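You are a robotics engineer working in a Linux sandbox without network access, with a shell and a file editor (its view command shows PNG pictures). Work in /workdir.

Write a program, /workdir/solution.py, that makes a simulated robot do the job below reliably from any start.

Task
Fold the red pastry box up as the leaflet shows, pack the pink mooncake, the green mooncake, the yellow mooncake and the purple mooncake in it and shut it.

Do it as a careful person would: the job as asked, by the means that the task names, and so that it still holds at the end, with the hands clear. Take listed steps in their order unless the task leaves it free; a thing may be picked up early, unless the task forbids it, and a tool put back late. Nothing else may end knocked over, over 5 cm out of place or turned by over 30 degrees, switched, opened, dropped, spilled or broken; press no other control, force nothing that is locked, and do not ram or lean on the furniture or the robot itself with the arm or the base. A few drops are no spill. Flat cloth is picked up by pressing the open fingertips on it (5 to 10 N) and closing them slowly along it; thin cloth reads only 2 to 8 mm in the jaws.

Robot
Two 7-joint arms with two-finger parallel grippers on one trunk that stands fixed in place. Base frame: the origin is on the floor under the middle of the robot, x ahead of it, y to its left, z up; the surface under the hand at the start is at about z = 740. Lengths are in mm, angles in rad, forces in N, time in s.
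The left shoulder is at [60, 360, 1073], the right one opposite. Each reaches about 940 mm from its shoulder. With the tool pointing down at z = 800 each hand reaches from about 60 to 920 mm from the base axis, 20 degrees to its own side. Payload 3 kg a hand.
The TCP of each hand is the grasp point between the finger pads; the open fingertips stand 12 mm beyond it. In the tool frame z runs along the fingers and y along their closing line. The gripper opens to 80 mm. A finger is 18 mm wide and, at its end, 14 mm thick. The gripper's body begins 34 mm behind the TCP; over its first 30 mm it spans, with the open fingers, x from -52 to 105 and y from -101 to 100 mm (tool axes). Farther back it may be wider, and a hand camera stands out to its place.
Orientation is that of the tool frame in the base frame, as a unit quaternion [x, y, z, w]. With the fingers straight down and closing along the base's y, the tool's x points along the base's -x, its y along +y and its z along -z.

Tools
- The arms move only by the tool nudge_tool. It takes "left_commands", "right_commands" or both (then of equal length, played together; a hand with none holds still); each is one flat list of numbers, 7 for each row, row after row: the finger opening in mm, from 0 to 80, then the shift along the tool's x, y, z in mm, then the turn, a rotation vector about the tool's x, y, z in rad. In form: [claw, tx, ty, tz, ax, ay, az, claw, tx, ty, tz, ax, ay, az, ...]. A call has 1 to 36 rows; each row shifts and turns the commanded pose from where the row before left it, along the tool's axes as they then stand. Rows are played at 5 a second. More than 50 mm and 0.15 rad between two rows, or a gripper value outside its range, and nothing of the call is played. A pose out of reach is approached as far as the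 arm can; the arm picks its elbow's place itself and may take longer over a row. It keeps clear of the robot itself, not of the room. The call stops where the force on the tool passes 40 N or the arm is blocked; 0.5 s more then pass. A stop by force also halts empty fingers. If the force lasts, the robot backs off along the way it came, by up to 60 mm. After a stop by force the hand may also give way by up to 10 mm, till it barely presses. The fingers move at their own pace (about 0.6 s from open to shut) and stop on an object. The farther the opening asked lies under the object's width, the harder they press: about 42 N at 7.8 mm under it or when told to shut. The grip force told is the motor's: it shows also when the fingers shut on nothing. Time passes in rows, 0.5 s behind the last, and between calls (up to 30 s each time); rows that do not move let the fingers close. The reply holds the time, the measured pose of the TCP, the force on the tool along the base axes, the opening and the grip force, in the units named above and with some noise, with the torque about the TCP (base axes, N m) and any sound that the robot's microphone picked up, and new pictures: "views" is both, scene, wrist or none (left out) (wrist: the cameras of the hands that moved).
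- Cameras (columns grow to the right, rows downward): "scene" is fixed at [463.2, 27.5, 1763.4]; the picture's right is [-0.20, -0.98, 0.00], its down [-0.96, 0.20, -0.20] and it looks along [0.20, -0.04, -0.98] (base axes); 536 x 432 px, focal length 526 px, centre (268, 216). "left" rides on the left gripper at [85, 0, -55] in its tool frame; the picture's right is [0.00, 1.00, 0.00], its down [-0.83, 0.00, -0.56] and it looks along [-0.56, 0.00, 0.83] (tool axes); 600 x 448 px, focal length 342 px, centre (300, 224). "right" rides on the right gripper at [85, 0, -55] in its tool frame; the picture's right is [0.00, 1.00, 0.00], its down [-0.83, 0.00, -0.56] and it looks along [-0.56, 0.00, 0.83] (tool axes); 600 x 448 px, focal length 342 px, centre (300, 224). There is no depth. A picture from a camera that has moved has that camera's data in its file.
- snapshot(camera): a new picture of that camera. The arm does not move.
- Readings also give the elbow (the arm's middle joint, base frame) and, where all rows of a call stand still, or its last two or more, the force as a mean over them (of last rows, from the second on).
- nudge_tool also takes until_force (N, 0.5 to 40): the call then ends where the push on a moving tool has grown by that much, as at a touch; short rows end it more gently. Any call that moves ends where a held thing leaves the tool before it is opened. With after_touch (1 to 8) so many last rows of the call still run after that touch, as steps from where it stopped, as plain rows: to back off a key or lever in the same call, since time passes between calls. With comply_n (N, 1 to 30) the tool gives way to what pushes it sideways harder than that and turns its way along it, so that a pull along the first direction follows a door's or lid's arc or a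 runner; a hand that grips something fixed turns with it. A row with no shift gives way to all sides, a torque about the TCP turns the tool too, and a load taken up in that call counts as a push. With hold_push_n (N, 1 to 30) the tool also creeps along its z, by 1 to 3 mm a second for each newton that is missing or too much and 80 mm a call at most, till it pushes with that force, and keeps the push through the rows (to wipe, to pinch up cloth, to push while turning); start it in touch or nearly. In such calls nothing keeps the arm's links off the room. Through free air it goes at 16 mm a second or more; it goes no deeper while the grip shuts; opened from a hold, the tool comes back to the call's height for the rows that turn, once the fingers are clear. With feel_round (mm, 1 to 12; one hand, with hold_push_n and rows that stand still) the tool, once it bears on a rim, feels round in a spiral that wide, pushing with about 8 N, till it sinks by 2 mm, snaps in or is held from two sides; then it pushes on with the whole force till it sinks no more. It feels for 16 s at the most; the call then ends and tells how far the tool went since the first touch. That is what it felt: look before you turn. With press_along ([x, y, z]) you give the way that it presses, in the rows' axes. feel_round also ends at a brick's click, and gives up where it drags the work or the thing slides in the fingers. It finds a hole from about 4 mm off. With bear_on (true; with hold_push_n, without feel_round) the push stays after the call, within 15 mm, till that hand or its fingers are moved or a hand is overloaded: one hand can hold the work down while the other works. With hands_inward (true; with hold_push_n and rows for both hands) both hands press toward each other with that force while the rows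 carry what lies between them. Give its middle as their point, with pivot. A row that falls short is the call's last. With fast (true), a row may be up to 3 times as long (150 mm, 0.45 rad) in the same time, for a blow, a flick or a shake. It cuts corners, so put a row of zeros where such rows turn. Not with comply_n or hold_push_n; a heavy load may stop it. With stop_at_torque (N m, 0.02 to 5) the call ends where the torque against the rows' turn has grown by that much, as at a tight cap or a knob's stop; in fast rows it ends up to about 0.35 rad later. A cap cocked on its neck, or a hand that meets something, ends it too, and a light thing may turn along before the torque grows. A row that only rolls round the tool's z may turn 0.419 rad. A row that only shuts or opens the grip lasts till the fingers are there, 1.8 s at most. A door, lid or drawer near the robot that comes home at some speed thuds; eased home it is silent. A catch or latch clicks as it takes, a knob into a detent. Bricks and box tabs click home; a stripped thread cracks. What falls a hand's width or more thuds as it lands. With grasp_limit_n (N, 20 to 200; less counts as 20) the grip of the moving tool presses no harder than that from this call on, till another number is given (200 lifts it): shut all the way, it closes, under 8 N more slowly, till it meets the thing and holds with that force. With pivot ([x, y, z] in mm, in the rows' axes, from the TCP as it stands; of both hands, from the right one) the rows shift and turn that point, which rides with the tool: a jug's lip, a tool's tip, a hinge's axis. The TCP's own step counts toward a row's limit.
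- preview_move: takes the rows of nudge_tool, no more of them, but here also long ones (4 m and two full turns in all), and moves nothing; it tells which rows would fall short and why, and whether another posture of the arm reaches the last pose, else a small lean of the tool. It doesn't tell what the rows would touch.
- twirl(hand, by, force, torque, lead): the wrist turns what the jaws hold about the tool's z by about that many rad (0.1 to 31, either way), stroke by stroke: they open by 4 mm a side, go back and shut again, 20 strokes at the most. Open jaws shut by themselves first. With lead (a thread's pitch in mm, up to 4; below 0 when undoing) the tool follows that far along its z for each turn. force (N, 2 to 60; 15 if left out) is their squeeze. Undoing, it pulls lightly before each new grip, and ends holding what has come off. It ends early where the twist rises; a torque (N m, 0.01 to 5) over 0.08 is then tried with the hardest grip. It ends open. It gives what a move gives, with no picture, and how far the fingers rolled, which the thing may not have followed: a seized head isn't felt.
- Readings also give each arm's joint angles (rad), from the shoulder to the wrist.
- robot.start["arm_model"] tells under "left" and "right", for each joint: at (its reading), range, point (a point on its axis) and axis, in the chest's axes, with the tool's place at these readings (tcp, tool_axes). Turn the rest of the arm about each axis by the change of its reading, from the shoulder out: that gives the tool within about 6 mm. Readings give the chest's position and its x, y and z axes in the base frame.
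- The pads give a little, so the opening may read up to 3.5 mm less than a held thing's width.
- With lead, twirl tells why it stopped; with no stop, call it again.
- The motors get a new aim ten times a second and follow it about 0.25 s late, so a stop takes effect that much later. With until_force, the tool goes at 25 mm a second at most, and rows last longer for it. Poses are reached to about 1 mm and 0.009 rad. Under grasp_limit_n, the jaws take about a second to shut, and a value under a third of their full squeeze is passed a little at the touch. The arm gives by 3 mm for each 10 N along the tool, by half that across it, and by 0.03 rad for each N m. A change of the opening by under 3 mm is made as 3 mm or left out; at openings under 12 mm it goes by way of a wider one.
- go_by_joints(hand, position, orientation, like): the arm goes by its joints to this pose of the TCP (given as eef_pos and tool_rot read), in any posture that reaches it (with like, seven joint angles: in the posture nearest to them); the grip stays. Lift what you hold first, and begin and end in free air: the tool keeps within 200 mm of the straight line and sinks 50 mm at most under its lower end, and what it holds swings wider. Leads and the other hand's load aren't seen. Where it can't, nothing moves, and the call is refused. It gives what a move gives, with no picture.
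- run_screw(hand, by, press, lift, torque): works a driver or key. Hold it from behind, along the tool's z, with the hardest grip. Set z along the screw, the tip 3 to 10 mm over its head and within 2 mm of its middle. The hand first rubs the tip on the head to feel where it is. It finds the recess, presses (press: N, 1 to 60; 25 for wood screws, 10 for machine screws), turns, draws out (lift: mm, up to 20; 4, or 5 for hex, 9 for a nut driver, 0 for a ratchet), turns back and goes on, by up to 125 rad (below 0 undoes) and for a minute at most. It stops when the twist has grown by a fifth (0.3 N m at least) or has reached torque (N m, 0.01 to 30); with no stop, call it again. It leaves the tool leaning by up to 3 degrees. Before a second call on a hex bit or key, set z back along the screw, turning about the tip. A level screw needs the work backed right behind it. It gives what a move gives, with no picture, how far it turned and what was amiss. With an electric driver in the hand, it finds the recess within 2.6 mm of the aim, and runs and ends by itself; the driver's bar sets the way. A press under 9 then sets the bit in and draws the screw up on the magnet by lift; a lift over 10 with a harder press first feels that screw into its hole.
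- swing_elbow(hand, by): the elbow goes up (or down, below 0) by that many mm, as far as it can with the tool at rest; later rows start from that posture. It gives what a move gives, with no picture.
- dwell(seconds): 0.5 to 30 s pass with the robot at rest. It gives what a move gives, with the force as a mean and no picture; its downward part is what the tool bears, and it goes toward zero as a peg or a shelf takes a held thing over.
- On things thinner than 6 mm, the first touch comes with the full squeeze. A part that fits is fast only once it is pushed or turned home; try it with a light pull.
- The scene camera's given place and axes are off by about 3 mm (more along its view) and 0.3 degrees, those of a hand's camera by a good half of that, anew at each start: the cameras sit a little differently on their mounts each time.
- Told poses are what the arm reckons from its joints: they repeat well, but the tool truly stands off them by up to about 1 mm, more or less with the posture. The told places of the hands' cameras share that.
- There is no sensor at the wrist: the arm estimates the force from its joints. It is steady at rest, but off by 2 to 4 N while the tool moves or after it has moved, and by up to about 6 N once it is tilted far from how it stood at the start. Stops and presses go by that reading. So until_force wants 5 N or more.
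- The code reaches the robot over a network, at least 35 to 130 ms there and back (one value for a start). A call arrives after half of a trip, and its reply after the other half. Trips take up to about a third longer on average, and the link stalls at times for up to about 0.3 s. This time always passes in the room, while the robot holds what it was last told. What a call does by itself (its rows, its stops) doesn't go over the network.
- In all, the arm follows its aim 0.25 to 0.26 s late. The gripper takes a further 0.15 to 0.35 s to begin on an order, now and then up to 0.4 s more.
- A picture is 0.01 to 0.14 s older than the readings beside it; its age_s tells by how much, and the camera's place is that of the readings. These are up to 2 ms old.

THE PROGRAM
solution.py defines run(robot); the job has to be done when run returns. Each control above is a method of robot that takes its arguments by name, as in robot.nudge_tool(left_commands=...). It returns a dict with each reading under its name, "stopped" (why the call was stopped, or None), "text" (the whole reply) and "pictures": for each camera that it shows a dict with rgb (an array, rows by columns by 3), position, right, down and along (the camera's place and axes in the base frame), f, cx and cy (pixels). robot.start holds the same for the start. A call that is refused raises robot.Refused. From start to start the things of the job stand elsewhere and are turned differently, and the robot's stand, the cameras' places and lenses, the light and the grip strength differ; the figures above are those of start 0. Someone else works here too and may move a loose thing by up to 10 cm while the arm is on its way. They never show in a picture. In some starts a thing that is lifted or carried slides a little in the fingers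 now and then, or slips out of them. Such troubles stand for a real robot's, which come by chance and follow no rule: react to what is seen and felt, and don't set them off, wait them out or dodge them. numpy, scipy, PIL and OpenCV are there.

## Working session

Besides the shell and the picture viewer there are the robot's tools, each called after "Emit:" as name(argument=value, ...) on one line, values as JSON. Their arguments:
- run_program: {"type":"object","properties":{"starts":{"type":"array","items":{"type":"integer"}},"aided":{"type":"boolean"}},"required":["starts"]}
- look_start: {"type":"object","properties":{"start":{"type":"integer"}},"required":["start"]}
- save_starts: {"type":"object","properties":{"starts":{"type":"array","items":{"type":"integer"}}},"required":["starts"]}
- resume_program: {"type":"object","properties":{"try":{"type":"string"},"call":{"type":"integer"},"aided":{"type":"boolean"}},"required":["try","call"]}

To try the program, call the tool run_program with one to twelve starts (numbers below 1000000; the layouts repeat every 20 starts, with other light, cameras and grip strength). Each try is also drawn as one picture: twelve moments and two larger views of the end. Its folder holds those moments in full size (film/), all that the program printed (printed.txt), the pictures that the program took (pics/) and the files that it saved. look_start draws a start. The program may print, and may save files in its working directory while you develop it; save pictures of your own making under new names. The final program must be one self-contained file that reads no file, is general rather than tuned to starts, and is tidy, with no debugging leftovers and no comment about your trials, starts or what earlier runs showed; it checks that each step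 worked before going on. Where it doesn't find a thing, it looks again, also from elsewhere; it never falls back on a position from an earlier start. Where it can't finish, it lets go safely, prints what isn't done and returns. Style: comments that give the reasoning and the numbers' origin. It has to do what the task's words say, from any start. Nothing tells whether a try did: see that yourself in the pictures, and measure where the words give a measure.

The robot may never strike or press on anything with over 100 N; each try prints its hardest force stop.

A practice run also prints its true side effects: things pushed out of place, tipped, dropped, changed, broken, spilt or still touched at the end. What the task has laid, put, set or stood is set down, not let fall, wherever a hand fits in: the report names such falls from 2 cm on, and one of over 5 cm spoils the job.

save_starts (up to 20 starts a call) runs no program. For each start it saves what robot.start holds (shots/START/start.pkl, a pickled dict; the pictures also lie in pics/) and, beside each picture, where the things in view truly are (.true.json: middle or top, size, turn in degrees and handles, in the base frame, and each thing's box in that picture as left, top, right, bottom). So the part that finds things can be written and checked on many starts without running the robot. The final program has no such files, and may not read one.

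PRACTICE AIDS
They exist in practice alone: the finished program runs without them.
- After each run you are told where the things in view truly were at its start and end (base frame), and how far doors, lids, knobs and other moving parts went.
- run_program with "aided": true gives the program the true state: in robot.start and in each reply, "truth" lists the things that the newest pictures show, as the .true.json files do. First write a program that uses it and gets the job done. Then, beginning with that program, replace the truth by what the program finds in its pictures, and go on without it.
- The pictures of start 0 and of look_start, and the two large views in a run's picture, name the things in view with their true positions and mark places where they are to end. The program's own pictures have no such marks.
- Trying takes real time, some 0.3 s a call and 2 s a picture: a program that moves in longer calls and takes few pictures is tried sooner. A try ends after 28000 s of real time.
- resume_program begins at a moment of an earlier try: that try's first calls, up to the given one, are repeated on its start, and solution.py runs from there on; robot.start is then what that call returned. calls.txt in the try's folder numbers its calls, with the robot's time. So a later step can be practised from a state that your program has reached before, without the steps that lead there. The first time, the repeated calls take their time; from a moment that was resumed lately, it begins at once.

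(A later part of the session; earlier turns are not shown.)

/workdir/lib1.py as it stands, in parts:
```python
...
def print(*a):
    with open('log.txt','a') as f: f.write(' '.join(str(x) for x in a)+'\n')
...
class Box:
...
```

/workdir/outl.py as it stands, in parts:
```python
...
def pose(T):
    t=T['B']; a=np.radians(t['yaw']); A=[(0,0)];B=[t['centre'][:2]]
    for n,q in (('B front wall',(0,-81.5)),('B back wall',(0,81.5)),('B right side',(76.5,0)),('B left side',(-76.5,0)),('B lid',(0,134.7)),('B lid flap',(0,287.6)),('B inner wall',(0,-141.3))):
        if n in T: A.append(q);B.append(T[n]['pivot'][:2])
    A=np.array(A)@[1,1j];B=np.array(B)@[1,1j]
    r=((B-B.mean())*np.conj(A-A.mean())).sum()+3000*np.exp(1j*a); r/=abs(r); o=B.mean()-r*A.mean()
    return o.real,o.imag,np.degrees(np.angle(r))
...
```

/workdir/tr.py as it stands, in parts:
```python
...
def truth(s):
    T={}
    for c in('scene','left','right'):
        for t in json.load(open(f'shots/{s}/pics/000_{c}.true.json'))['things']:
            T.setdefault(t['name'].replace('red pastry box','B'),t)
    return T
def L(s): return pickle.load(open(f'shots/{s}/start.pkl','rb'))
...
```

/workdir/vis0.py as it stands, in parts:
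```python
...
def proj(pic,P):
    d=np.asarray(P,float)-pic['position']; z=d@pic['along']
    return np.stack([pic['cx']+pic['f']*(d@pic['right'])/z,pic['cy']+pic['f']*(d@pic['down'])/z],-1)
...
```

```bash
cd /workdir; cat job.py; cat tr.py; cat vis0.py; cat lg; cat outl.py
```

```text
from lib2 import *
from lib1 import print
sin=lambda a:np.sin(rad(a)); cos=lambda a:np.cos(rad(a))
def dw(g,t,tag='dwell'):
    rep=g.r.dwell(seconds=t); g.read(rep); g.note(rep); print(tag,'t=%.0f'%rep['t'],*[ii(rep[h+'_wrist_force']) for h in H],'|',g.state())
def up(g,h,z,w=None):
    p=g.p[h].copy(); p[2]=749+12+z
    return (p,g.R[h],g.w[h] if w is None else w)
def edge(g,h,P,s0,pre=4.5):
    """P(s,z): lean on the edge expected at s0; returns where it truly is, and the board's height"""
    g.go(h,P(s0-6,5),step=25,tag='over')
    g.go(h,P(s0-6,-1.5),step=1.7,tag='board'); e=g.mp[h][2]-g.p[h][2]; z=-1.5+e
    if z<-1.3:
        z=-.3-e; g.go(h,P(s0-6,z),step=1.7,tag='no board')
    d=P(1,0)[0]-P(0,0)[0]; s=s0+3
    for i in range(4):
        g.go(h,P(s,z-.1),step=1.5,tag='edge')
        e=(g.p[h]-g.mp[h])@d
        if e>pre-1.2: break
        s+=pre-max(e,1)
    else: raise SystemExit
    print('edge at',s-e-s0,z)
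    return s-e-s0,z-.1
def flap(g,h,P,L,top,wait=3.5,lean=0):
    g.go(h,P(-L-7,70,lean),tag='above')
    d,z=edge(g,h,lambda s,z:P(s,z,lean),-L)
    g.go(h,*[P(d-L*cos(x)+6*(1-x/140),z+L*sin(x),lean*(1-x/60)) for x in np.arange(3,49,3)],tag='prise')
    g.go(h,P(-L-3,.55*L),P(-L-3,5),P(-L+6,6),P(-L+9,14),P(*arc(L,45)),step=8,tag='again')
    g.go(h,*[P(*arc(L,a)) for a in ([*np.linspace(45,142,9),*np.linspace(144,top,26)] if top>145 else np.linspace(45,top,10))],step=12,tag='overfold')
    dw(g,wait)
    if top<145: g.go(h,*[P(*arc(L,a)) for a in np.linspace(top,45,5)],P(-L-3,10),P(-L-3,75),step=25,tag='off'); return
    g.go(h,*[P(*arc(L,a)) for a in np.linspace(top,65,5)],P(-L*.7,L*.6),P(-L*.7,75),step=25,tag='off')
def walls(g):
    b=tbox(g); F,L=b.F,b.L
    Rh=b.R((0,1),(0,25))
    g.play({L:[b.pose((0,165,80),Rh,80)],F:[pusher(b,(-76.5,45),(1,0),(0,-1))(-60,70)]},tag='above')
    hold(g,L,b.pose((0,165,3),Rh,80),28,-4*b.u)
    flap(g,F,pusher(b,(-76.5,45),(1,0),(0,-1)),53,168,3)
    g.snap(F)
    g.go(L,(g.p[L]-50*b.u,g.R[L],80),step=8,tag='drag')
    F0=np.array(g.last[L+'_wrist_force'])
    g.go(L,(g.p[L]+(F0-(Z*28-4*b.u))/2.6,g.R[L],80),tag='rehold')
    g.snap(); b=tbox(g)
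    flap(g,F,pusher(b,(76.5,45),(-1,0),(0,-1)),53,169,3,lean=-6)
    g.snap(F); g.snap()
    if min(g.T['rS']['now'],g.T['lS']['now'])<70: raise SystemExit
def twist(h,p,R):
    """the wrist's turn from the middle of its range, degrees"""
    d=p-SHO[h]; x=R[:,0]-R[:,2]*(R[2,0]/(R[2,2]-1))+Z*(R[2,0]/(R[2,2]-1))
    return (np.degrees(np.arctan2(-x[1],-x[0])-np.arctan2(d[1],d[0]))+(45 if h=='left' else -45)+180)%360-180
def way(g,h,pose):
    """poses that lead there by the way round that the wrist allows"""
    p,R,w=pose; d=twist(h,p,R)-twist(h,g.p[h],g.R[h])
    if abs(d)<120: return [pose]
    return [(g.p[h]+(p-g.p[h])*k/3,rv(Z*rad(d*k/3))@g.R[h],w) for k in (1,2)]+[pose]
def ear(g,b,h,sg,ep,top=146,beta=90,a0=-28):
    eh=b.d(sg*cos(beta),0,sin(beta)); nw=b.d(-sg*sin(beta),0,cos(beta))
    def P(a,w,z=30,f=1):
        d=ep*b.v*cos(a)+nw*sin(a); R=frame(-eh,f*d)
        return (b.P(sg*76.5,ep*78.3,1.5)+(z+12)*eh+43*d,R,w)
    f=min((1,-1),key=lambda f:abs(twist(h,*P((top+a0)/2,0,f=f)[:2])))
    print('twist',[round(twist(h,*P(a,0,f=f)[:2])) for a in (a0,top)])
    g.go(h,*way(g,h,P(a0,56,70,f)),P(a0,56,f=f),tag='ear')
    g.go(h,P(a0,4,f=f),tag='pinch')
    g.go(h,*[P(a,4,f=f) for a in np.linspace(a0,top,25)[1:]],step=15,tag='sweep')
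    dw(g,3)
    g.go(h,*[P(a,4,f=f) for a in np.linspace(top,88,9)[1:]],tag='back')
    g.snap(h)
    g.go(h,P(88,24,f=f))
    g.go(h,P(88,24,70,f),tag='off'); g.snap(h)
def ears(g):
    g.snap(); b=tbox(g); F,L=b.F,b.L
    for sg in (1,-1): ear(g,b,F,sg,-1)
    g.snap(F)
    release(g,L,70)
    Rh=b.R((0,-1),(0,-25))
    g.go(F,b.pose((0,-118,70),Rh,80))
    hold(g,F,b.pose((0,-118,3),Rh,80),16)
    for sg in (1,-1): ear(g,b,L,sg,1)
    g.snap(L); g.snap()
    release(g,F,70)
def front(g,sd=-1):
    g.snap(); b=tbox(g); F,L=b.F,b.L
    Rh=b.R((0,1),(0,40))
    R=b.R((sd,0)) if 0 else b.R((-1,0)); sg=np.sign(R[:,1]@b.v)
    C=lambda v,z,w=0: b.pose((0,v,z),R,w,at=(0,sg*(w/2+13.5),12))
    Hd=lambda u,z: b.pose((u,62,z),Rh,0,at=(9,0,12))
    g.go(F,*way(g,F,C(-200,70))); g.go(L,*way(g,L,Hd(78,80)))
    hold(g,L,Hd(77,54),22,-5*b.u); g.snap(L,'held')
    d,z=edge(g,F,C,-192,4)
    A=lambda x: C(d-81.5-(106-x/30)*cos(x),z+(106-x/30)*sin(x))
    for a0 in (0,24,48):
        g.go(F,*[A(x) for x in np.arange(a0+2,a0+25,2)],tag='prise'); g.snap(F)
    g.go(F,C(-102,84),step=8,tag='raise'); g.snap(F)
    g.go(F,C(-82,83,40),C(-82,83,40),C(-82,83,40),tag='open'); g.snap(F)
    g.go(F,C(-66,77,40),step=8,tag='over'); g.snap(F)
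    g.go(F,C(-56,68,40),C(-37.5,61,40),step=8,tag='flat'); g.snap(F)
    g.go(F,C(-37.5,42,40),step=6,tag='down'); g.snap(F)
    g.go(F,C(-37.5,25,40),step=6,tag='down'); g.snap(F)
    g.go(F,*[C(-45.5,25,24)]*3,tag='close'); g.snap(F)
    g.go(F,*[b.pose((0,-78,25),R,4)]*4,tag='close'); g.snap(F)
    g.go(F,*[b.pose((0,-78,25),R,24)]*4,b.pose((0,-78,90),R,24),tag='open'); g.snap(F); g.snap()
def wings(g,top=170):
    g.snap(); b=tbox(g); F,L=b.F,b.L
    Rh=b.R((0,1),(0,25))
    g.go(L,*way(g,L,b.pose((0,313,90),Rh,80)),tag='above')
    hold(g,L,b.pose((0,313,3),Rh,80),28,-4*b.u)
    P=pusher(b,(-72,193),(1,0),(0,-1))
    g.go(F,*way(g,F,P(-50,80)),tag='above')
    flap(g,F,P,43,top,3); g.snap(F)
    flap(g,F,pusher(b,(72,193),(-1,0),(0,-1)),43,top,3,lean=-6); g.snap(F); g.snap()
    release(g,L,80)

def lidflap(g,top=182,wait=4):
    g.snap(); b=tbox(g); F,L=b.F,b.L; h=L; l=43.4
    Rh=b.R((0,-1))
    g.go(F,*way(g,F,b.pose((0,141,90),Rh,80)),tag='above')
    hold(g,F,b.pose((0,141,3),Rh,80),26,4*b.v)
    def O(s,z,lean=-4):
        R=b.R((-1,0),(0,lean)); return b.pose((0,287.6-s,z),R,0,at=(0,-13.5*np.sign(R[:,1]@b.v),12))
    def P(s,z):
        return b.pose((0,287.6-s,z),b.R((0,1),(0,np.interp(s,[-25,20],[0,28]))),0,at=(-9,0,12))
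    g.go(L,*way(g,L,O(-50,80)),tag='above')
    d,z=edge(g,h,O,-l)
    g.go(h,*[O(d-l*cos(x)+6*(1-x/140),z+l*sin(x),np.interp(x,[18,45],[-4,5])) for x in np.arange(3,46,3)],tag='prise')
    g.go(h,O(-l-12,.6*l,5),O(-l-12,50,0),step=15,tag='back')
    g.go(h,P(-l-12,50),P(-l-3,5),step=25,tag='turned')
    g.go(h,P(-l+6,6),P(-l+9,12),P(*arc(l,45)),step=8,tag='again')
    g.go(h,*[P(*arc(l,a)) for a in ([*np.linspace(45,142,9),*np.linspace(144,top,26)] if top>160 else np.linspace(45,top,14))],step=12,tag='overfold')
    dw(g,wait)
    g.go(h,*[P(*arc(l,a)) for a in np.linspace(top,65,5)],P(-l*.7,l*.6),P(-l*.7,75),step=25,tag='off')
    g.snap(L); release(g,F,80); g.snap()
def tuck(g,b,h,sg,ep=1,wend=18.5):
    R=b.R((0,ep))
    P=lambda d,q,o=86,z=28: b.pose((sg*(o+76.5-q)/2,ep*(78.3-d+9),z),R,o-76.5+q)
    g.go(h,*way(g,h,P(-18,38,z=75)),P(-18,38),tag='straddle')
    g.go(h,P(28,38),P(36,30,83),P(42,22,80),P(42,wend-2.5,79),P(42,wend-2.5,79),step=6,tag='tuck'); dw(g,3); g.snap(h)
    g.go(h,P(40,26,82),P(28,38),P(-6,38),P(-6,38,z=75),step=12,tag='off'); g.snap(h)
def fronthold(g,b,n=22):
    Rh=b.R((0,-1),(0,-45)); F=b.F
    Hd=lambda z: b.pose((0,-79,z),Rh,60,at=(9,0,12))
    g.go(F,up(g,F,100)); g.go(F,*way(g,F,Hd(100)),tag='above')
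    hold(g,F,Hd(56),n)
def backwall(g,b,top=56):
    h=b.L
    def W(a,w,dz=0):
        r=123+min(a/10,1); d=27
        return b.pose((-70,81.5+r*cos(a)-d*sin(a),1.5+r*sin(a)+d*cos(a)+dz),b.R((0,1),(0,-.6*a)),w,at=(0,0,3))
    g.go(h,*way(g,h,W(0,24,55)),W(0,24),step=25,tag='wing')
    g.go(h,W(0,0),tag='pinch')
    for a0 in (0,top/2): g.go(h,*[W(a,0) for a in np.linspace(a0,a0+top/2,8)[1:]],tag='lift')
    dw(g,3)
    g.go(h,W(top,20),tag='open'); g.go(h,W(top,20,40),tag='off'); g.snap()
def shut(g,b,part=0):
    F,L=b.F,b.L; h=L
    def P(v,z,lean=0): return b.pose((0,v,z),b.R((0,1),(0,lean)),0,at=(-9,0,12))
    def B(al,t2,r,lean):
        a=al+t2; k=max(a,90-lean)
        return P(81.5+53.2*cos(al)+153*cos(a)+1.5*sin(a)-(153-r)*cos(k),1.5+53.2*sin(al)+153*sin(a)-1.5*cos(a)-(153-r)*sin(k),lean)
    on=lambda e,r: np.array([81.5-r*cos(e)+1.5*sin(e),54.7+r*sin(e)+1.5*cos(e)])
    def A(q,lean,w):
        R=b.R((-1,0),(0,lean)); return b.pose((0,*q),R,w,at=(0,-w/2*np.sign(R[:,1]@b.v),12))
    def K(e,gap=.3):
        q=np.array([83+gap,47.]); d=np.array([-cos(e),sin(e)]); o=on(e,0)-q; r=-o@d+np.sqrt((o@d)**2-o@o+80**2); a=on(e,r)
        return A(a,np.degrees(np.arctan2(a[1]-q[1],q[0]-a[0])),80)
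    if part<1:
      g.go(h,P(310,170,10),P(290,35,38),step=30,tag='behind')
      v=290
      for i in range(12):
        v-=2.5; g.go(h,P(v,35,38)); e=(g.mp[h]-g.p[h])@b.v
        if e>1.5: break
      v+=e; q=np.array([v-81.5,35-1.5]); k=np.array([sin(38),cos(38)]); t=-q@k+np.sqrt((q@k)**2-q@q+207.5**2); q=q+t*k
      a=np.degrees(np.arctan2(q[1],q[0])); print('lid end at',v,t,a,g.state())
      for a0,a1 in ((a,40),(40,65),(65,90)):
        g.go(h,*[B(x,min(8,x-a+3),np.interp(x,[a,50,60,88],[153-t,128,128,96]),np.interp(x,[45,75],[38,48])) for x in np.linspace(a0,a1,6)[1:]],tag=f'rise {a1}'); g.snap(F)
      g.go(h,*[B(90,x,96,np.interp(x,[20,50],[48,40])) for x in np.arange(11,51,3)],tag='over'); g.snap(F)
      g.go(h,A(on(40,87),40,0),tag='roll'); g.snap(F)
      g.go(h,*[A(on(40,87-k*3),40,k*16) for k in range(1,6)],A(on(40,72),40,80),tag='spread'); g.snap(F)
      g.go(h,K(40,4),K(38,2),K(35,1.5),K(33,1),tag='clamp'); g.snap(F); g.snap()
    R=b.R((0,-1),(0,-38)); T=lambda v,z: b.pose((0,v,z),R,60,at=(-9,0,12))
    g.go(F,b.pose((0,-80,61),g.R[F],60,at=(9,0,12)),T(-100,80),T(-112,90),step=10,tag='away')
    g.go(h,*[K(e) for e in np.linspace(31,20,6)],tag='down'); g.snap(F)
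    g.go(F,T(-85,88),T(-65,84),step=4,tag='flap in'); g.snap(F)
    g.play({F:[T(-65-k*.65,84-k*3.1) for k in range(1,6)],h:[K(20-k*1.3) for k in range(1,6)]},tag='both'); g.snap(F)
    g.go(F,T(-82,72),T(-115,85),step=6,tag='away'); g.snap(F)
    for e0,e1 in ((13,6),(6,-1),(-1,-5)): g.go(h,*[K(e) for e in np.linspace(e0,e1,5)[1:]],tag=f'down {e1}'); g.snap(F)
    dw(g,4); g.snap(L); g.snap()
    g.go(h,K(-1,2),K(2,4),step=2,tag='ease'); g.snap(F)
    g.go(h,up(g,h,75),step=5,tag='off'); g.snap(F); g.go(h,up(g,h,210),step=20,tag='off'); dw(g,2); g.snap(F); dw(g,20); g.snap(F,'END'); g.snap('scene','END')
import json,pickle,numpy as np
def truth(s):
    T={}
    for c in('scene','left','right'):
        for t in json.load(open(f'shots/{s}/pics/000_{c}.true.json'))['things']:
            T.setdefault(t['name'].replace('red pastry box','B'),t)
    return T
def L(s): return pickle.load(open(f'shots/{s}/start.pkl','rb'))
if __name__=='__main__':
  for s in range(20):
    T=truth(s); d=L(s)
    b=T['B']
    print(s,b['centre'],b['size'],b['yaw'],b['foot_top_z'],T['B inside']['size'],'| cam',d['pictures']['scene']['position'],d['pictures']['scene']['f'],d['pictures']['scene']['rgb'].shape, d['pictures']['left']['f'])
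    print('    ',[(k[:3],T[k]['centre'],T[k]['size'][0],T[k]['size'][2]) for k in T if 'moon' in k])
    print('    ',d['left_eef_pos'],d['right_eef_pos'],d['left_tool_rot'],d['chest position'])
import numpy as np, cv2, pickle
def proj(pic,P):
    d=np.asarray(P,float)-pic['position']; z=d@pic['along']
    return np.stack([pic['cx']+pic['f']*(d@pic['right'])/z,pic['cy']+pic['f']*(d@pic['down'])/z],-1)
def ortho(pic,o,eu,ev,ur,vr,k=3):
    u=np.arange(ur[0],ur[1],1/k); v=np.arange(vr[0],vr[1],1/k)
    P=np.asarray(o,float)+u[:,None,None]*np.asarray(eu,float)+v[None,:,None]*np.asarray(ev,float)
    q=proj(pic,P).astype(np.float32)-0.5
    return cv2.remap(pic['rgb'][:,:,::-1].copy(),q[...,0],q[...,1],cv2.INTER_CUBIC)
def grid(im,ur,vr,k,st=20):
    for u in range(int(np.ceil(ur[0]/st))*st,ur[1],st):
        y=int((u-ur[0])*k); cv2.line(im,(0,y),(12,y),(255,255,0),1); cv2.putText(im,str(u),(14,y+4),0,.4,(255,255,0),1)
        for v in range(int(np.ceil(vr[0]/st))*st,vr[1],st): cv2.circle(im,(int((v-vr[0])*k),y),1,(255,255,0),-1)
    for v in range(int(np.ceil(vr[0]/st))*st,vr[1],st):
        x=int((v-vr[0])*k); cv2.putText(im,str(v),(x-12,12),0,.4,(255,255,0),1)
    return im
#!/bin/bash
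for d in $(ls -d /workdir/runs/*/ | sort | tail -${1:-1}); do echo $d; cut -c1-${W:-200} $d/log.txt | grep -E "${G:-.}"; tail -5 $d/printed.txt; done
from tr import *
from vis0 import *
from lib1 import Box
np.set_printoptions(precision=2,suppress=True,linewidth=200)
k=3; acc=[];
def pose(T):
    t=T['B']; a=np.radians(t['yaw']); A=[(0,0)];B=[t['centre'][:2]]
    for n,q in (('B front wall',(0,-81.5)),('B back wall',(0,81.5)),('B right side',(76.5,0)),('B left side',(-76.5,0)),('B lid',(0,134.7)),('B lid flap',(0,287.6)),('B inner wall',(0,-141.3))):
        if n in T: A.append(q);B.append(T[n]['pivot'][:2])
    A=np.array(A)@[1,1j];B=np.array(B)@[1,1j]
    r=((B-B.mean())*np.conj(A-A.mean())).sum()+3000*np.exp(1j*a); r/=abs(r); o=B.mean()-r*A.mean()
    return o.real,o.imag,np.degrees(np.angle(r))
if __name__=='__main__':
  for s in range(20):
    T=truth(s); d=L(s); x,y,a=pose(T); b=Box((x,y),a)
    print(s,np.array(d['left_eef_pos']),np.array(d['right_eef_pos']),np.array(d['left_tool_rot']),np.array(d['right_tool_rot']))
    for c in ('left','right'):
        p=d['pictures'][c]; p={k:(np.array(v) if k!='rgb' else v) for k,v in p.items()}
        im=ortho(p,b.P(0,0,3),b.u,b.v,(-150,150),(-215,350),k).astype(np.float32)
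        r=(im[...,2]-im[...,1])/(im[...,2]+im[...,1]+1); ok=im.sum(2)>60
        m=np.where(ok,np.clip((r-.15)/.4,0,1),np.nan)
        acc+= [m,m[::-1]]
  M=np.nanmedian(np.array(acc),0); M=np.nan_to_num(M)
  im=cv2.cvtColor((M*200).astype(np.uint8),cv2.COLOR_GRAY2BGR)
  cs,_=cv2.findContours((M>.5).astype(np.uint8),cv2.RETR_LIST,cv2.CHAIN_APPROX_NONE)
  for c in cs:
    if len(c)<60: continue
    q=cv2.approxPolyDP(c,2.0,True)[:,0]; print([(round(y/k-150,1),round(x/k-215,1)) for x,y in q if y/k-150>-30])
  cv2.imwrite('v/b.png',grid(im,(-150,150),(-215,350),k))
```

View /workdir/start0/pics/000_scene.png

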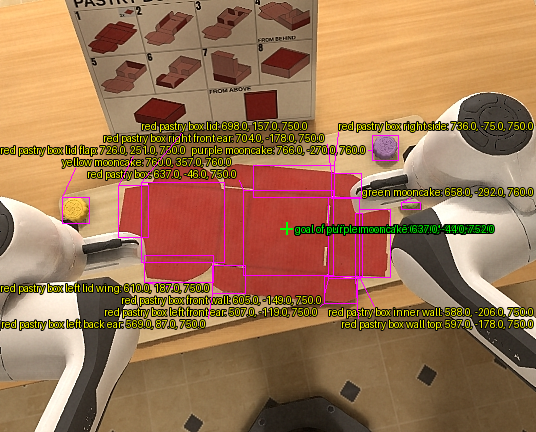

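```bash
cd /workdir; cat solution.py | head -60; cat lay.py; python3 lay.py; cat mp.py lastpics.py; ls runs | tail -3; ls runs/$(ls runs | tail -1); python3 -c "
from tr import *
import pprint
T=truth(3)
for k,v in T.items(): print(k,v)
d=L(3); print(d.keys())
"
```

```text
import sys
sys.path.insert(0,'/workdir')
from job import *
def run(robot):
    g=Rig(robot); g.goon=1; g.snap(); h='left'; R=frame(-Z,(-1,0,0))
    g.go(h,(np.array([480,360,1050.]),R,70)); g.snap(h)
    name=min([k for k in g.T if 'moon' in k and 'goal' not in k and g.T[k]['tilt']<3],key=lambda k:-g.T[k]['centre'][1])
    c=np.array(g.T[name]['centre'])
    P=lambda z,w:(np.array([c[0],c[1],749+12+z]),R,w)
    g.go(h,P(120,70)); g.snap(h); c=np.array(g.T[name]['centre']); g.go(h,P(50,70)); g.snap(h); c=np.array(g.T[name]['centre'])
    def jaws(*ws,**kw):
        r=robot.nudge_tool(left_commands=[x for w in ws for x in (w,0,0,0,0,0,0)],**kw); return r
    for z in (50,11):
        g.go(h,P(z,62),step=15)
        for w0,ws in ((56,[46]),(49.5,[46]),(62,[46]),(56,[46,46,46,46]),(52,[46])):
            o=[]
            for i in range(14):
                jaws(w0); r=jaws(*ws); o.append('%.1f'%r['left_width']+('/%.0f'%r['left_grasp_force'] if z<20 else '')+('S' if r['stopped'] else ''))
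            print(z,w0,ws,*o)
    jaws(60); g.go(h,P(60,70)); g.snap(h)
from tr import *
import sys
sys.path.insert(0,'.')
from lib1 import Box
np.set_printoptions(precision=0,suppress=True,linewidth=200)
for s in range(20):
    T=truth(s); t=T['B']; b=Box(t['centre'],t['yaw'])
    uv=lambda p:np.array([(np.array(p)-b.o)@b.u,(np.array(p)-b.o)@b.v])
    bd=T.get('maple pastry board'); lf=T.get('pastry box leaflet')
    print(s,t['centre'][:2],t['yaw'],*(('board',uv(bd['centre']),(bd['yaw']-t['yaw'])%180-90) if bd else ()),*(('leaf',uv(lf['centre']),lf['size'],lf['yaw']) if lf else ()),' '.join(k[0:2]+str(uv(T[k]['centre']))+(f"t{T[k]['tilt']}" if T[k]['tilt'] else '')+f"z{T[k]['centre'][2]-749:.0f}" for k in T if 'moon' in k and 'goal' not in k))
0 [637.0, -46.0] -17.0 pi[-218.  372.]z11 gr[  92. -229.]z11 ye[ -0. 421.]z11 pu[ 189. -176.]z11
1 [600.0, 194.0] 180.0 pi[ -76. -253.]z11 gr[-40. 473.]z11 ye[ 180. -164.]t13z7 pu[107. 450.]z11
2 [512.0, 59.0] 179.0 pi[  13. -301.]t15z8 gr[-71. 438.]z11 ye[  92. -303.]t15z8 pu[114. 329.]z11
3 [587.0, 116.0] 180.0 board [-1. 94.] 0.0 pi[ -74. -246.]z11 gr[-41. 487.]t15z8 ye[ 150. -177.]z11 pu[161. 394.]t22z10
4 [607.0, 71.0] -179.0 pi[ -17. -302.]t14z7 gr[-86. 437.]z11 ye[ 119. -186.]z11 pu[120. 433.]z11
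5 [562.0, 80.0] -179.0 pi[ -38. -228.]z11 gr[ 29. 371.]z11 ye[258. -99.]z2 pu[129. 415.]z11
6 [691.0, -56.0] 7.0 pi[-15. 381.]z11 gr[ -69. -256.]z11 ye[150. 351.]z11 pu[  56. -256.]z11
7 [615.0, 104.0] 179.0 pi[ -88. -251.]z11 gr[ 38. 472.]z11 ye[  52. -265.]z11 pu[144. 324.]z11
8 [600.0, 194.0] 180.0 pi[ -67. -268.]z11 gr[-71. 403.]z11 ye[ 167. -228.]t20z9 pu[178. 395.]t13z7
9 [562.0, 203.0] -179.0 board [-1. 94.] 0.0 pi[-101. -258.]z11 gr[-27. 451.]z11 ye[ 106. -241.]z11 pu[ 49. 374.]z11
10 [514.0, 243.0] 179.0 pi[ -89. -292.]t21z10 gr[-64. 458.]z11 ye[ 157. -184.]z11 pu[ 65. 451.]z11
11 [592.0, 276.0] 179.0 pi[-102. -253.]z11 gr[ 11. 480.]t21z10 ye[ 140. -191.]z11 pu[164. 427.]t22z10
12 [480.0, 186.0] 180.0 pi[ -25. -298.]t16z8 gr[-93. 368.]z11 ye[ 169. -210.]t19z9 pu[155. 185.]z11
13 [511.0, 96.0] 169.0 board [ 20. 146.] 13.0 leaf [359.  94.] [420.0, 193.0, 265.0] -77.0 pi[-157. -198.]z11 gr[-17. 447.]z11 ye[ 104. -257.]t14z8 pu[224. 487.]z11
14 [562.0, 101.0] 175.0 pi[-100. -273.]z11 ye[ 125. -258.]z11 pu[191. 365.]z11
15 [642.0, 33.0] -180.0 pi[  46. -257.]z11 gr[ 41. 481.]t20z9 ye[ 148. -263.]z11 pu[123. 480.]t20z10
16 [535.0, 159.0] -178.0 pi[ -67. -234.]z11 gr[-92. 403.]z11 ye[ 138. -182.]z11 pu[ 72. 445.]z11
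17 [500.0, -10.0] -178.0 board [-0. 94.] 0.0 pi[ -52. -301.]t15z8 gr[-53. 382.]z11 ye[ 135. -228.]z11 pu[135. 343.]z11
18 [541.0, 82.0] -180.0 leaf [297. 162.] [420.0, 193.0, 265.0] -89.0 pi[ -18. -293.]t20z9 gr[-31. 454.]z11 ye[ 292. -257.]z2 pu[110. 456.]z11
19 [548.0, 89.0] 25.0 pi[112. 382.]z11 gr[-194. -217.]z11 ye[194.  92.]z11 pu[   9. -284.]z11
import sys,glob,cv2,numpy as np,os
# montage of the newest run's pictures: mp.py [cols] [scale] [names...]
d=os.environ.get('D') or sorted(glob.glob('/workdir/runs/*/'))[-1]
cols=int(sys.argv[1]); k=float(sys.argv[2])
fs=[f for f in sorted(glob.glob(d+'/pics/*.png')) if not os.path.basename(f).startswith('000')]
if len(sys.argv)>3: fs=[f for f in fs if any(n in os.path.basename(f) for n in sys.argv[3:])]
ims=[]
for f in fs:
    im=cv2.imread(f)
    if 'scene' not in f: im=im[::-1,::-1].copy()
    im=cv2.resize(im,(int(600*k),int(448*k)),interpolation=cv2.INTER_AREA if k<1 else cv2.INTER_CUBIC); cv2.putText(im,os.path.basename(f)[:-4],(5,18),0,.6,(255,255,0),2); ims.append(im)
while len(ims)%cols: ims.append(np.zeros_like(ims[0]))
cv2.imwrite('/workdir/v/a.png',np.vstack([np.hstack(ims[i:i+cols]) for i in range(0,len(ims),cols)]))
print([os.path.basename(f) for f in fs])
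import glob,os,subprocess,sys
d=sorted(glob.glob('/workdir/runs/*/'))[-1]
n=int(sys.argv[1]); cam=sys.argv[2] if len(sys.argv)>2 else ''
fs=[os.path.basename(f)[:-4] for f in sorted(glob.glob(d+f'pics/*{cam}.png'))][-n:]
subprocess.run(['python3','/workdir/mp.py','4','.6']+fs)
052_start9
053_start16
053_start9
calls.txt
film
film.png
log.txt
pics
printed.txt
solution.py
B {'name': 'red pastry box', 'centre': [587.0, 116.0, 750.0], 'size': [153.0, 163.0, 3.0], 'yaw': 180.0, 'tilt': 0, 'foot_top_z': [749.0, 752.0], 'box': [253, 170, 323, 214]}
pink mooncake {'name': 'pink mooncake', 'centre': [513.0, 362.0, 760.0], 'size': [47.0, 47.0, 22.0], 'yaw': 149.0, 'tilt': 0, 'foot_top_z': [749.0, 771.0], 'box': [263, 126, 269, 140]}
B inside {'name': 'red pastry box inside', 'top': [587.0, 114.0, 752.0], 'size': [126.0, 126.0], 'yaw': 180.0}
green mooncake {'name': 'green mooncake', 'centre': [546.0, -371.0, 757.0], 'size': [47.0, 47.0, 22.0], 'yaw': -61.0, 'tilt': 15, 'foot_top_z': [738.0, 776.0], 'box': [249, 359, 280, 393]}
yellow mooncake {'name': 'yellow mooncake', 'centre': [737.0, 293.0, 760.0], 'size': [47.0, 47.0, 22.0], 'yaw': -5.0, 'tilt': 0, 'foot_top_z': [749.0, 771.0], 'box': [336, 140, 356, 156]}
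purple mooncake {'name': 'purple mooncake', 'centre': [748.0, -278.0, 759.0], 'size': [47.0, 47.0, 22.0], 'yaw': -95.0, 'tilt': 22, 'foot_top_z': [739.0, 779.0], 'box': [370, 314, 400, 344]}
B lid flap {'name': 'red pastry box lid flap', 'centre': [585.0, -194.0, 750.0], 'handles': [[584.0, -209.0, 750.0]], 'moves': 'turns', 'axis': [-1.0, 0.01, 0.0], 'pivot': [585.0, -172.0, 750.0], 'now': 0.0, 'shut_open': [90.0, 0.0], 'box': [252, 282, 324, 303]}
B right lid wing {'name': 'red pastry box right lid wing', 'centre': [493.0, -98.0, 750.0], 'handles': [[476.0, -110.0, 750.0]], 'moves': 'turns', 'axis': [0.01, 1.0, 0.0], 'pivot': [513.0, -95.0, 750.0], 'now': 0.0, 'shut_open': [90.0, 0.0], 'box': [227, 230, 254, 280]}
B lid {'name': 'red pastry box lid', 'centre': [585.0, -95.0, 750.0], 'moves': 'turns', 'axis': [-1.0, 0.01, 0.0], 'pivot': [586.0, -19.0, 750.0], 'now': 0.0, 'shut_open': [90.0, 0.0], 'box': [249, 228, 327, 285]}
B left lid wing {'name': 'red pastry box left lid wing', 'centre': [678.0, -99.0, 750.0], 'handles': [[694.0, -112.0, 750.0]], 'moves': 'turns', 'axis': [-0.01, -1.0, 0.0], 'pivot': [657.0, -96.0, 750.0], 'now': 0.0, 'shut_open': [90.0, 0.0], 'box': [322, 232, 349, 282]}
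B right back ear {'name': 'red pastry box right back ear', 'centre': [483.0, 9.0, 750.0], 'handles': [[487.0, -14.0, 750.0]], 'moves': 'turns', 'axis': [-1.0, 0.01, 0.0], 'pivot': [482.0, 38.0, 750.0], 'now': 0.0, 'shut_open': [90.0, 0.0], 'box': [228, 211, 252, 230]}
B back wall {'name': 'red pastry box back wall', 'centre': [586.0, 8.0, 750.0], 'moves': 'turns', 'axis': [-1.0, 0.01, 0.0], 'pivot': [586.0, 34.0, 750.0], 'now': -0.0, 'shut_open': [90.0, 0.0], 'box': [252, 212, 324, 231]}
B right front ear {'name': 'red pastry box right front ear', 'centre': [484.0, 224.0, 750.0], 'handles': [[489.0, 247.0, 750.0]], 'moves': 'turns', 'axis': [1.0, -0.01, 0.0], 'pivot': [484.0, 195.0, 750.0], 'now': -0.0, 'shut_open': [90.0, 0.0]}
maple pastry board {'name': 'maple pastry board', 'centre': [586.0, 22.0, 744.0], 'size': [760.0, 320.0, 9.0], 'yaw': -90.0, 'tilt': 0, 'foot_top_z': [740.0, 749.0], 'box': [189, 129, 387, 377]}
B inner wall {'name': 'red pastry box inner wall', 'centre': [588.0, 283.0, 750.0], 'handles': [[588.0, 302.0, 750.0]], 'moves': 'turns', 'axis': [1.0, -0.01, 0.0], 'pivot': [588.0, 257.0, 750.0], 'now': 0.0, 'shut_open': [90.0, 0.0], 'box': [261, 145, 317, 158]}
B wall top {'name': 'red pastry box wall top', 'centre': [588.0, 254.0, 750.0], 'moves': 'turns', 'axis': [1.0, -0.01, 0.0], 'pivot': [588.0, 250.0, 750.0], 'now': 0.0, 'shut_open': [90.0, 0.0], 'box': [261, 157, 317, 159]}
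dict_keys(['stopped', 'text', 't', 'left_eef_pos', 'left_tool_rot', 'left_wrist_force', 'left_moment', 'left_width', 'left_grasp_force', 'left_joint angles', 'left_elbow', 'right_eef_pos', 'right_tool_rot', 'right_wrist_force', 'right_moment', 'right_width', 'right_grasp_force', 'right_joint angles', 'right_elbow', 'chest position', 'chest axes', 'pictures', 'arm_model'])
```

```bash
cd /workdir; cat > col.py <<'E'
from tr import *
from vis0 import *
from outl import pose
from lib1 import Box
np.set_printoptions(precision=2,suppress=True,linewidth=200)
A={}
for s in range(20):
    d=L(s); T0=truth(s); x,y,a=pose(T0); b=Box((x,y),a)
    for c in ('scene','left','right'):
        p={k:(np.array(v) if k!='rgb' else v) for k,v in d['pictures'][c].items()}
        T={t['name']:t for t in json.load(open(f'shots/{s}/pics/000_{c}.true.json'))['things']}
        pts={k[:3]:np.array(t['centre'])+[0,0,9] for k,t in T.items() if 'moon' in k and 'goal' not in k and 'box' in t and t['box'][2]-t['box'][0]>20 and t['box'][3]-t['box'][1]>20}
        if c!='scene':
            pts.update(card=b.P(0,0,3),card2=b.P(0,200,3),board=b.P(-110,-170),board2=b.P(-110,310),table=b.P(-190,0,-9),table2=b.P(-190,200,-9))
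        for k,P in pts.items():
            q=proj(p,P).round().astype(int)
            if 5<q[0]<p['rgb'].shape[1]-5 and 5<q[1]<p['rgb'].shape[0]-5:
                A.setdefault(k.rstrip('2'),[]).append(np.median(p['rgb'][q[1]-3:q[1]+4,q[0]-3:q[0]+4].reshape(-1,3),0))
for k,v in A.items():
    v=np.array(v); R,G,B=v.T+1
    print(k,len(v),np.median(v,0),'lnR/G',np.percentile(np.log(R/G),[0,10,50,90,100]),'lnG/B',np.percentile(np.log(G/B),[0,10,50,90,100]),'R',np.percentile(R,[0,10,90,100]))
print(d['pictures']['left'].keys())
E
python3 col.py; cat runs/053_start9/calls.txt | head -5; ls runs/053_start9/pics
```

```text
yel 29 [203. 160.  63.] lnR/G [0.15 0.21 0.24 0.29 0.3 ] lnG/B [0.68 0.86 0.9  0.97 1.  ] R [152.  184.6 250.  252. ]
pur 28 [139.  100.5 132. ] lnR/G [0.25 0.27 0.32 0.36 0.38] lnG/B [-0.33 -0.31 -0.28 -0.26 -0.24] R [110.  122.2 163.3 202. ]
pin 20 [185.5 110.  109. ] lnR/G [0.44 0.47 0.5  0.53 0.57] lnG/B [-0.04 -0.02  0.02  0.05  0.07] R [145.  155.8 209.8 240. ]
card 49 [153.  53.  42.] lnR/G [0.94 0.98 1.04 1.09 1.14] lnG/B [0.16 0.19 0.22 0.27 0.33] R [122.  133.8 187.2 219. ]
board 22 [183.  148.5 106. ] lnR/G [0.14 0.14 0.18 0.23 0.25] lnG/B [0.27 0.28 0.32 0.37 0.38] R [143.  157.1 203.9 216. ]
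gre 21 [126. 135.  73.] lnR/G [-0.17 -0.13 -0.1  -0.05 -0.02] lnG/B [0.55 0.58 0.61 0.69 0.72] R [ 88. 109. 151. 186.]
table 8 [168.5 127.5  75.5] lnR/G [0.2  0.26 0.31 0.37 0.38] lnG/B [0.38 0.46 0.51 0.54 0.55] R [109.  139.1 212.8 238. ]
dict_keys(['position', 'right', 'down', 'along', 'f', 'cx', 'cy', 'age_s', 'rgb'])
1 0.1 s snapshot
2 1.6 s nudge_tool
3 1.6 s snapshot
4 3.2 s nudge_tool
5 3.2 s snapshot
000_left.json
000_left.png
000_right.json
000_right.png
000_scene.json
000_scene.png
001_scene.json
001_scene.png
003_left.json
003_left.png
005_left.json
005_left.png
007_left.json
007_left.png
332_left.json
332_left.png
```

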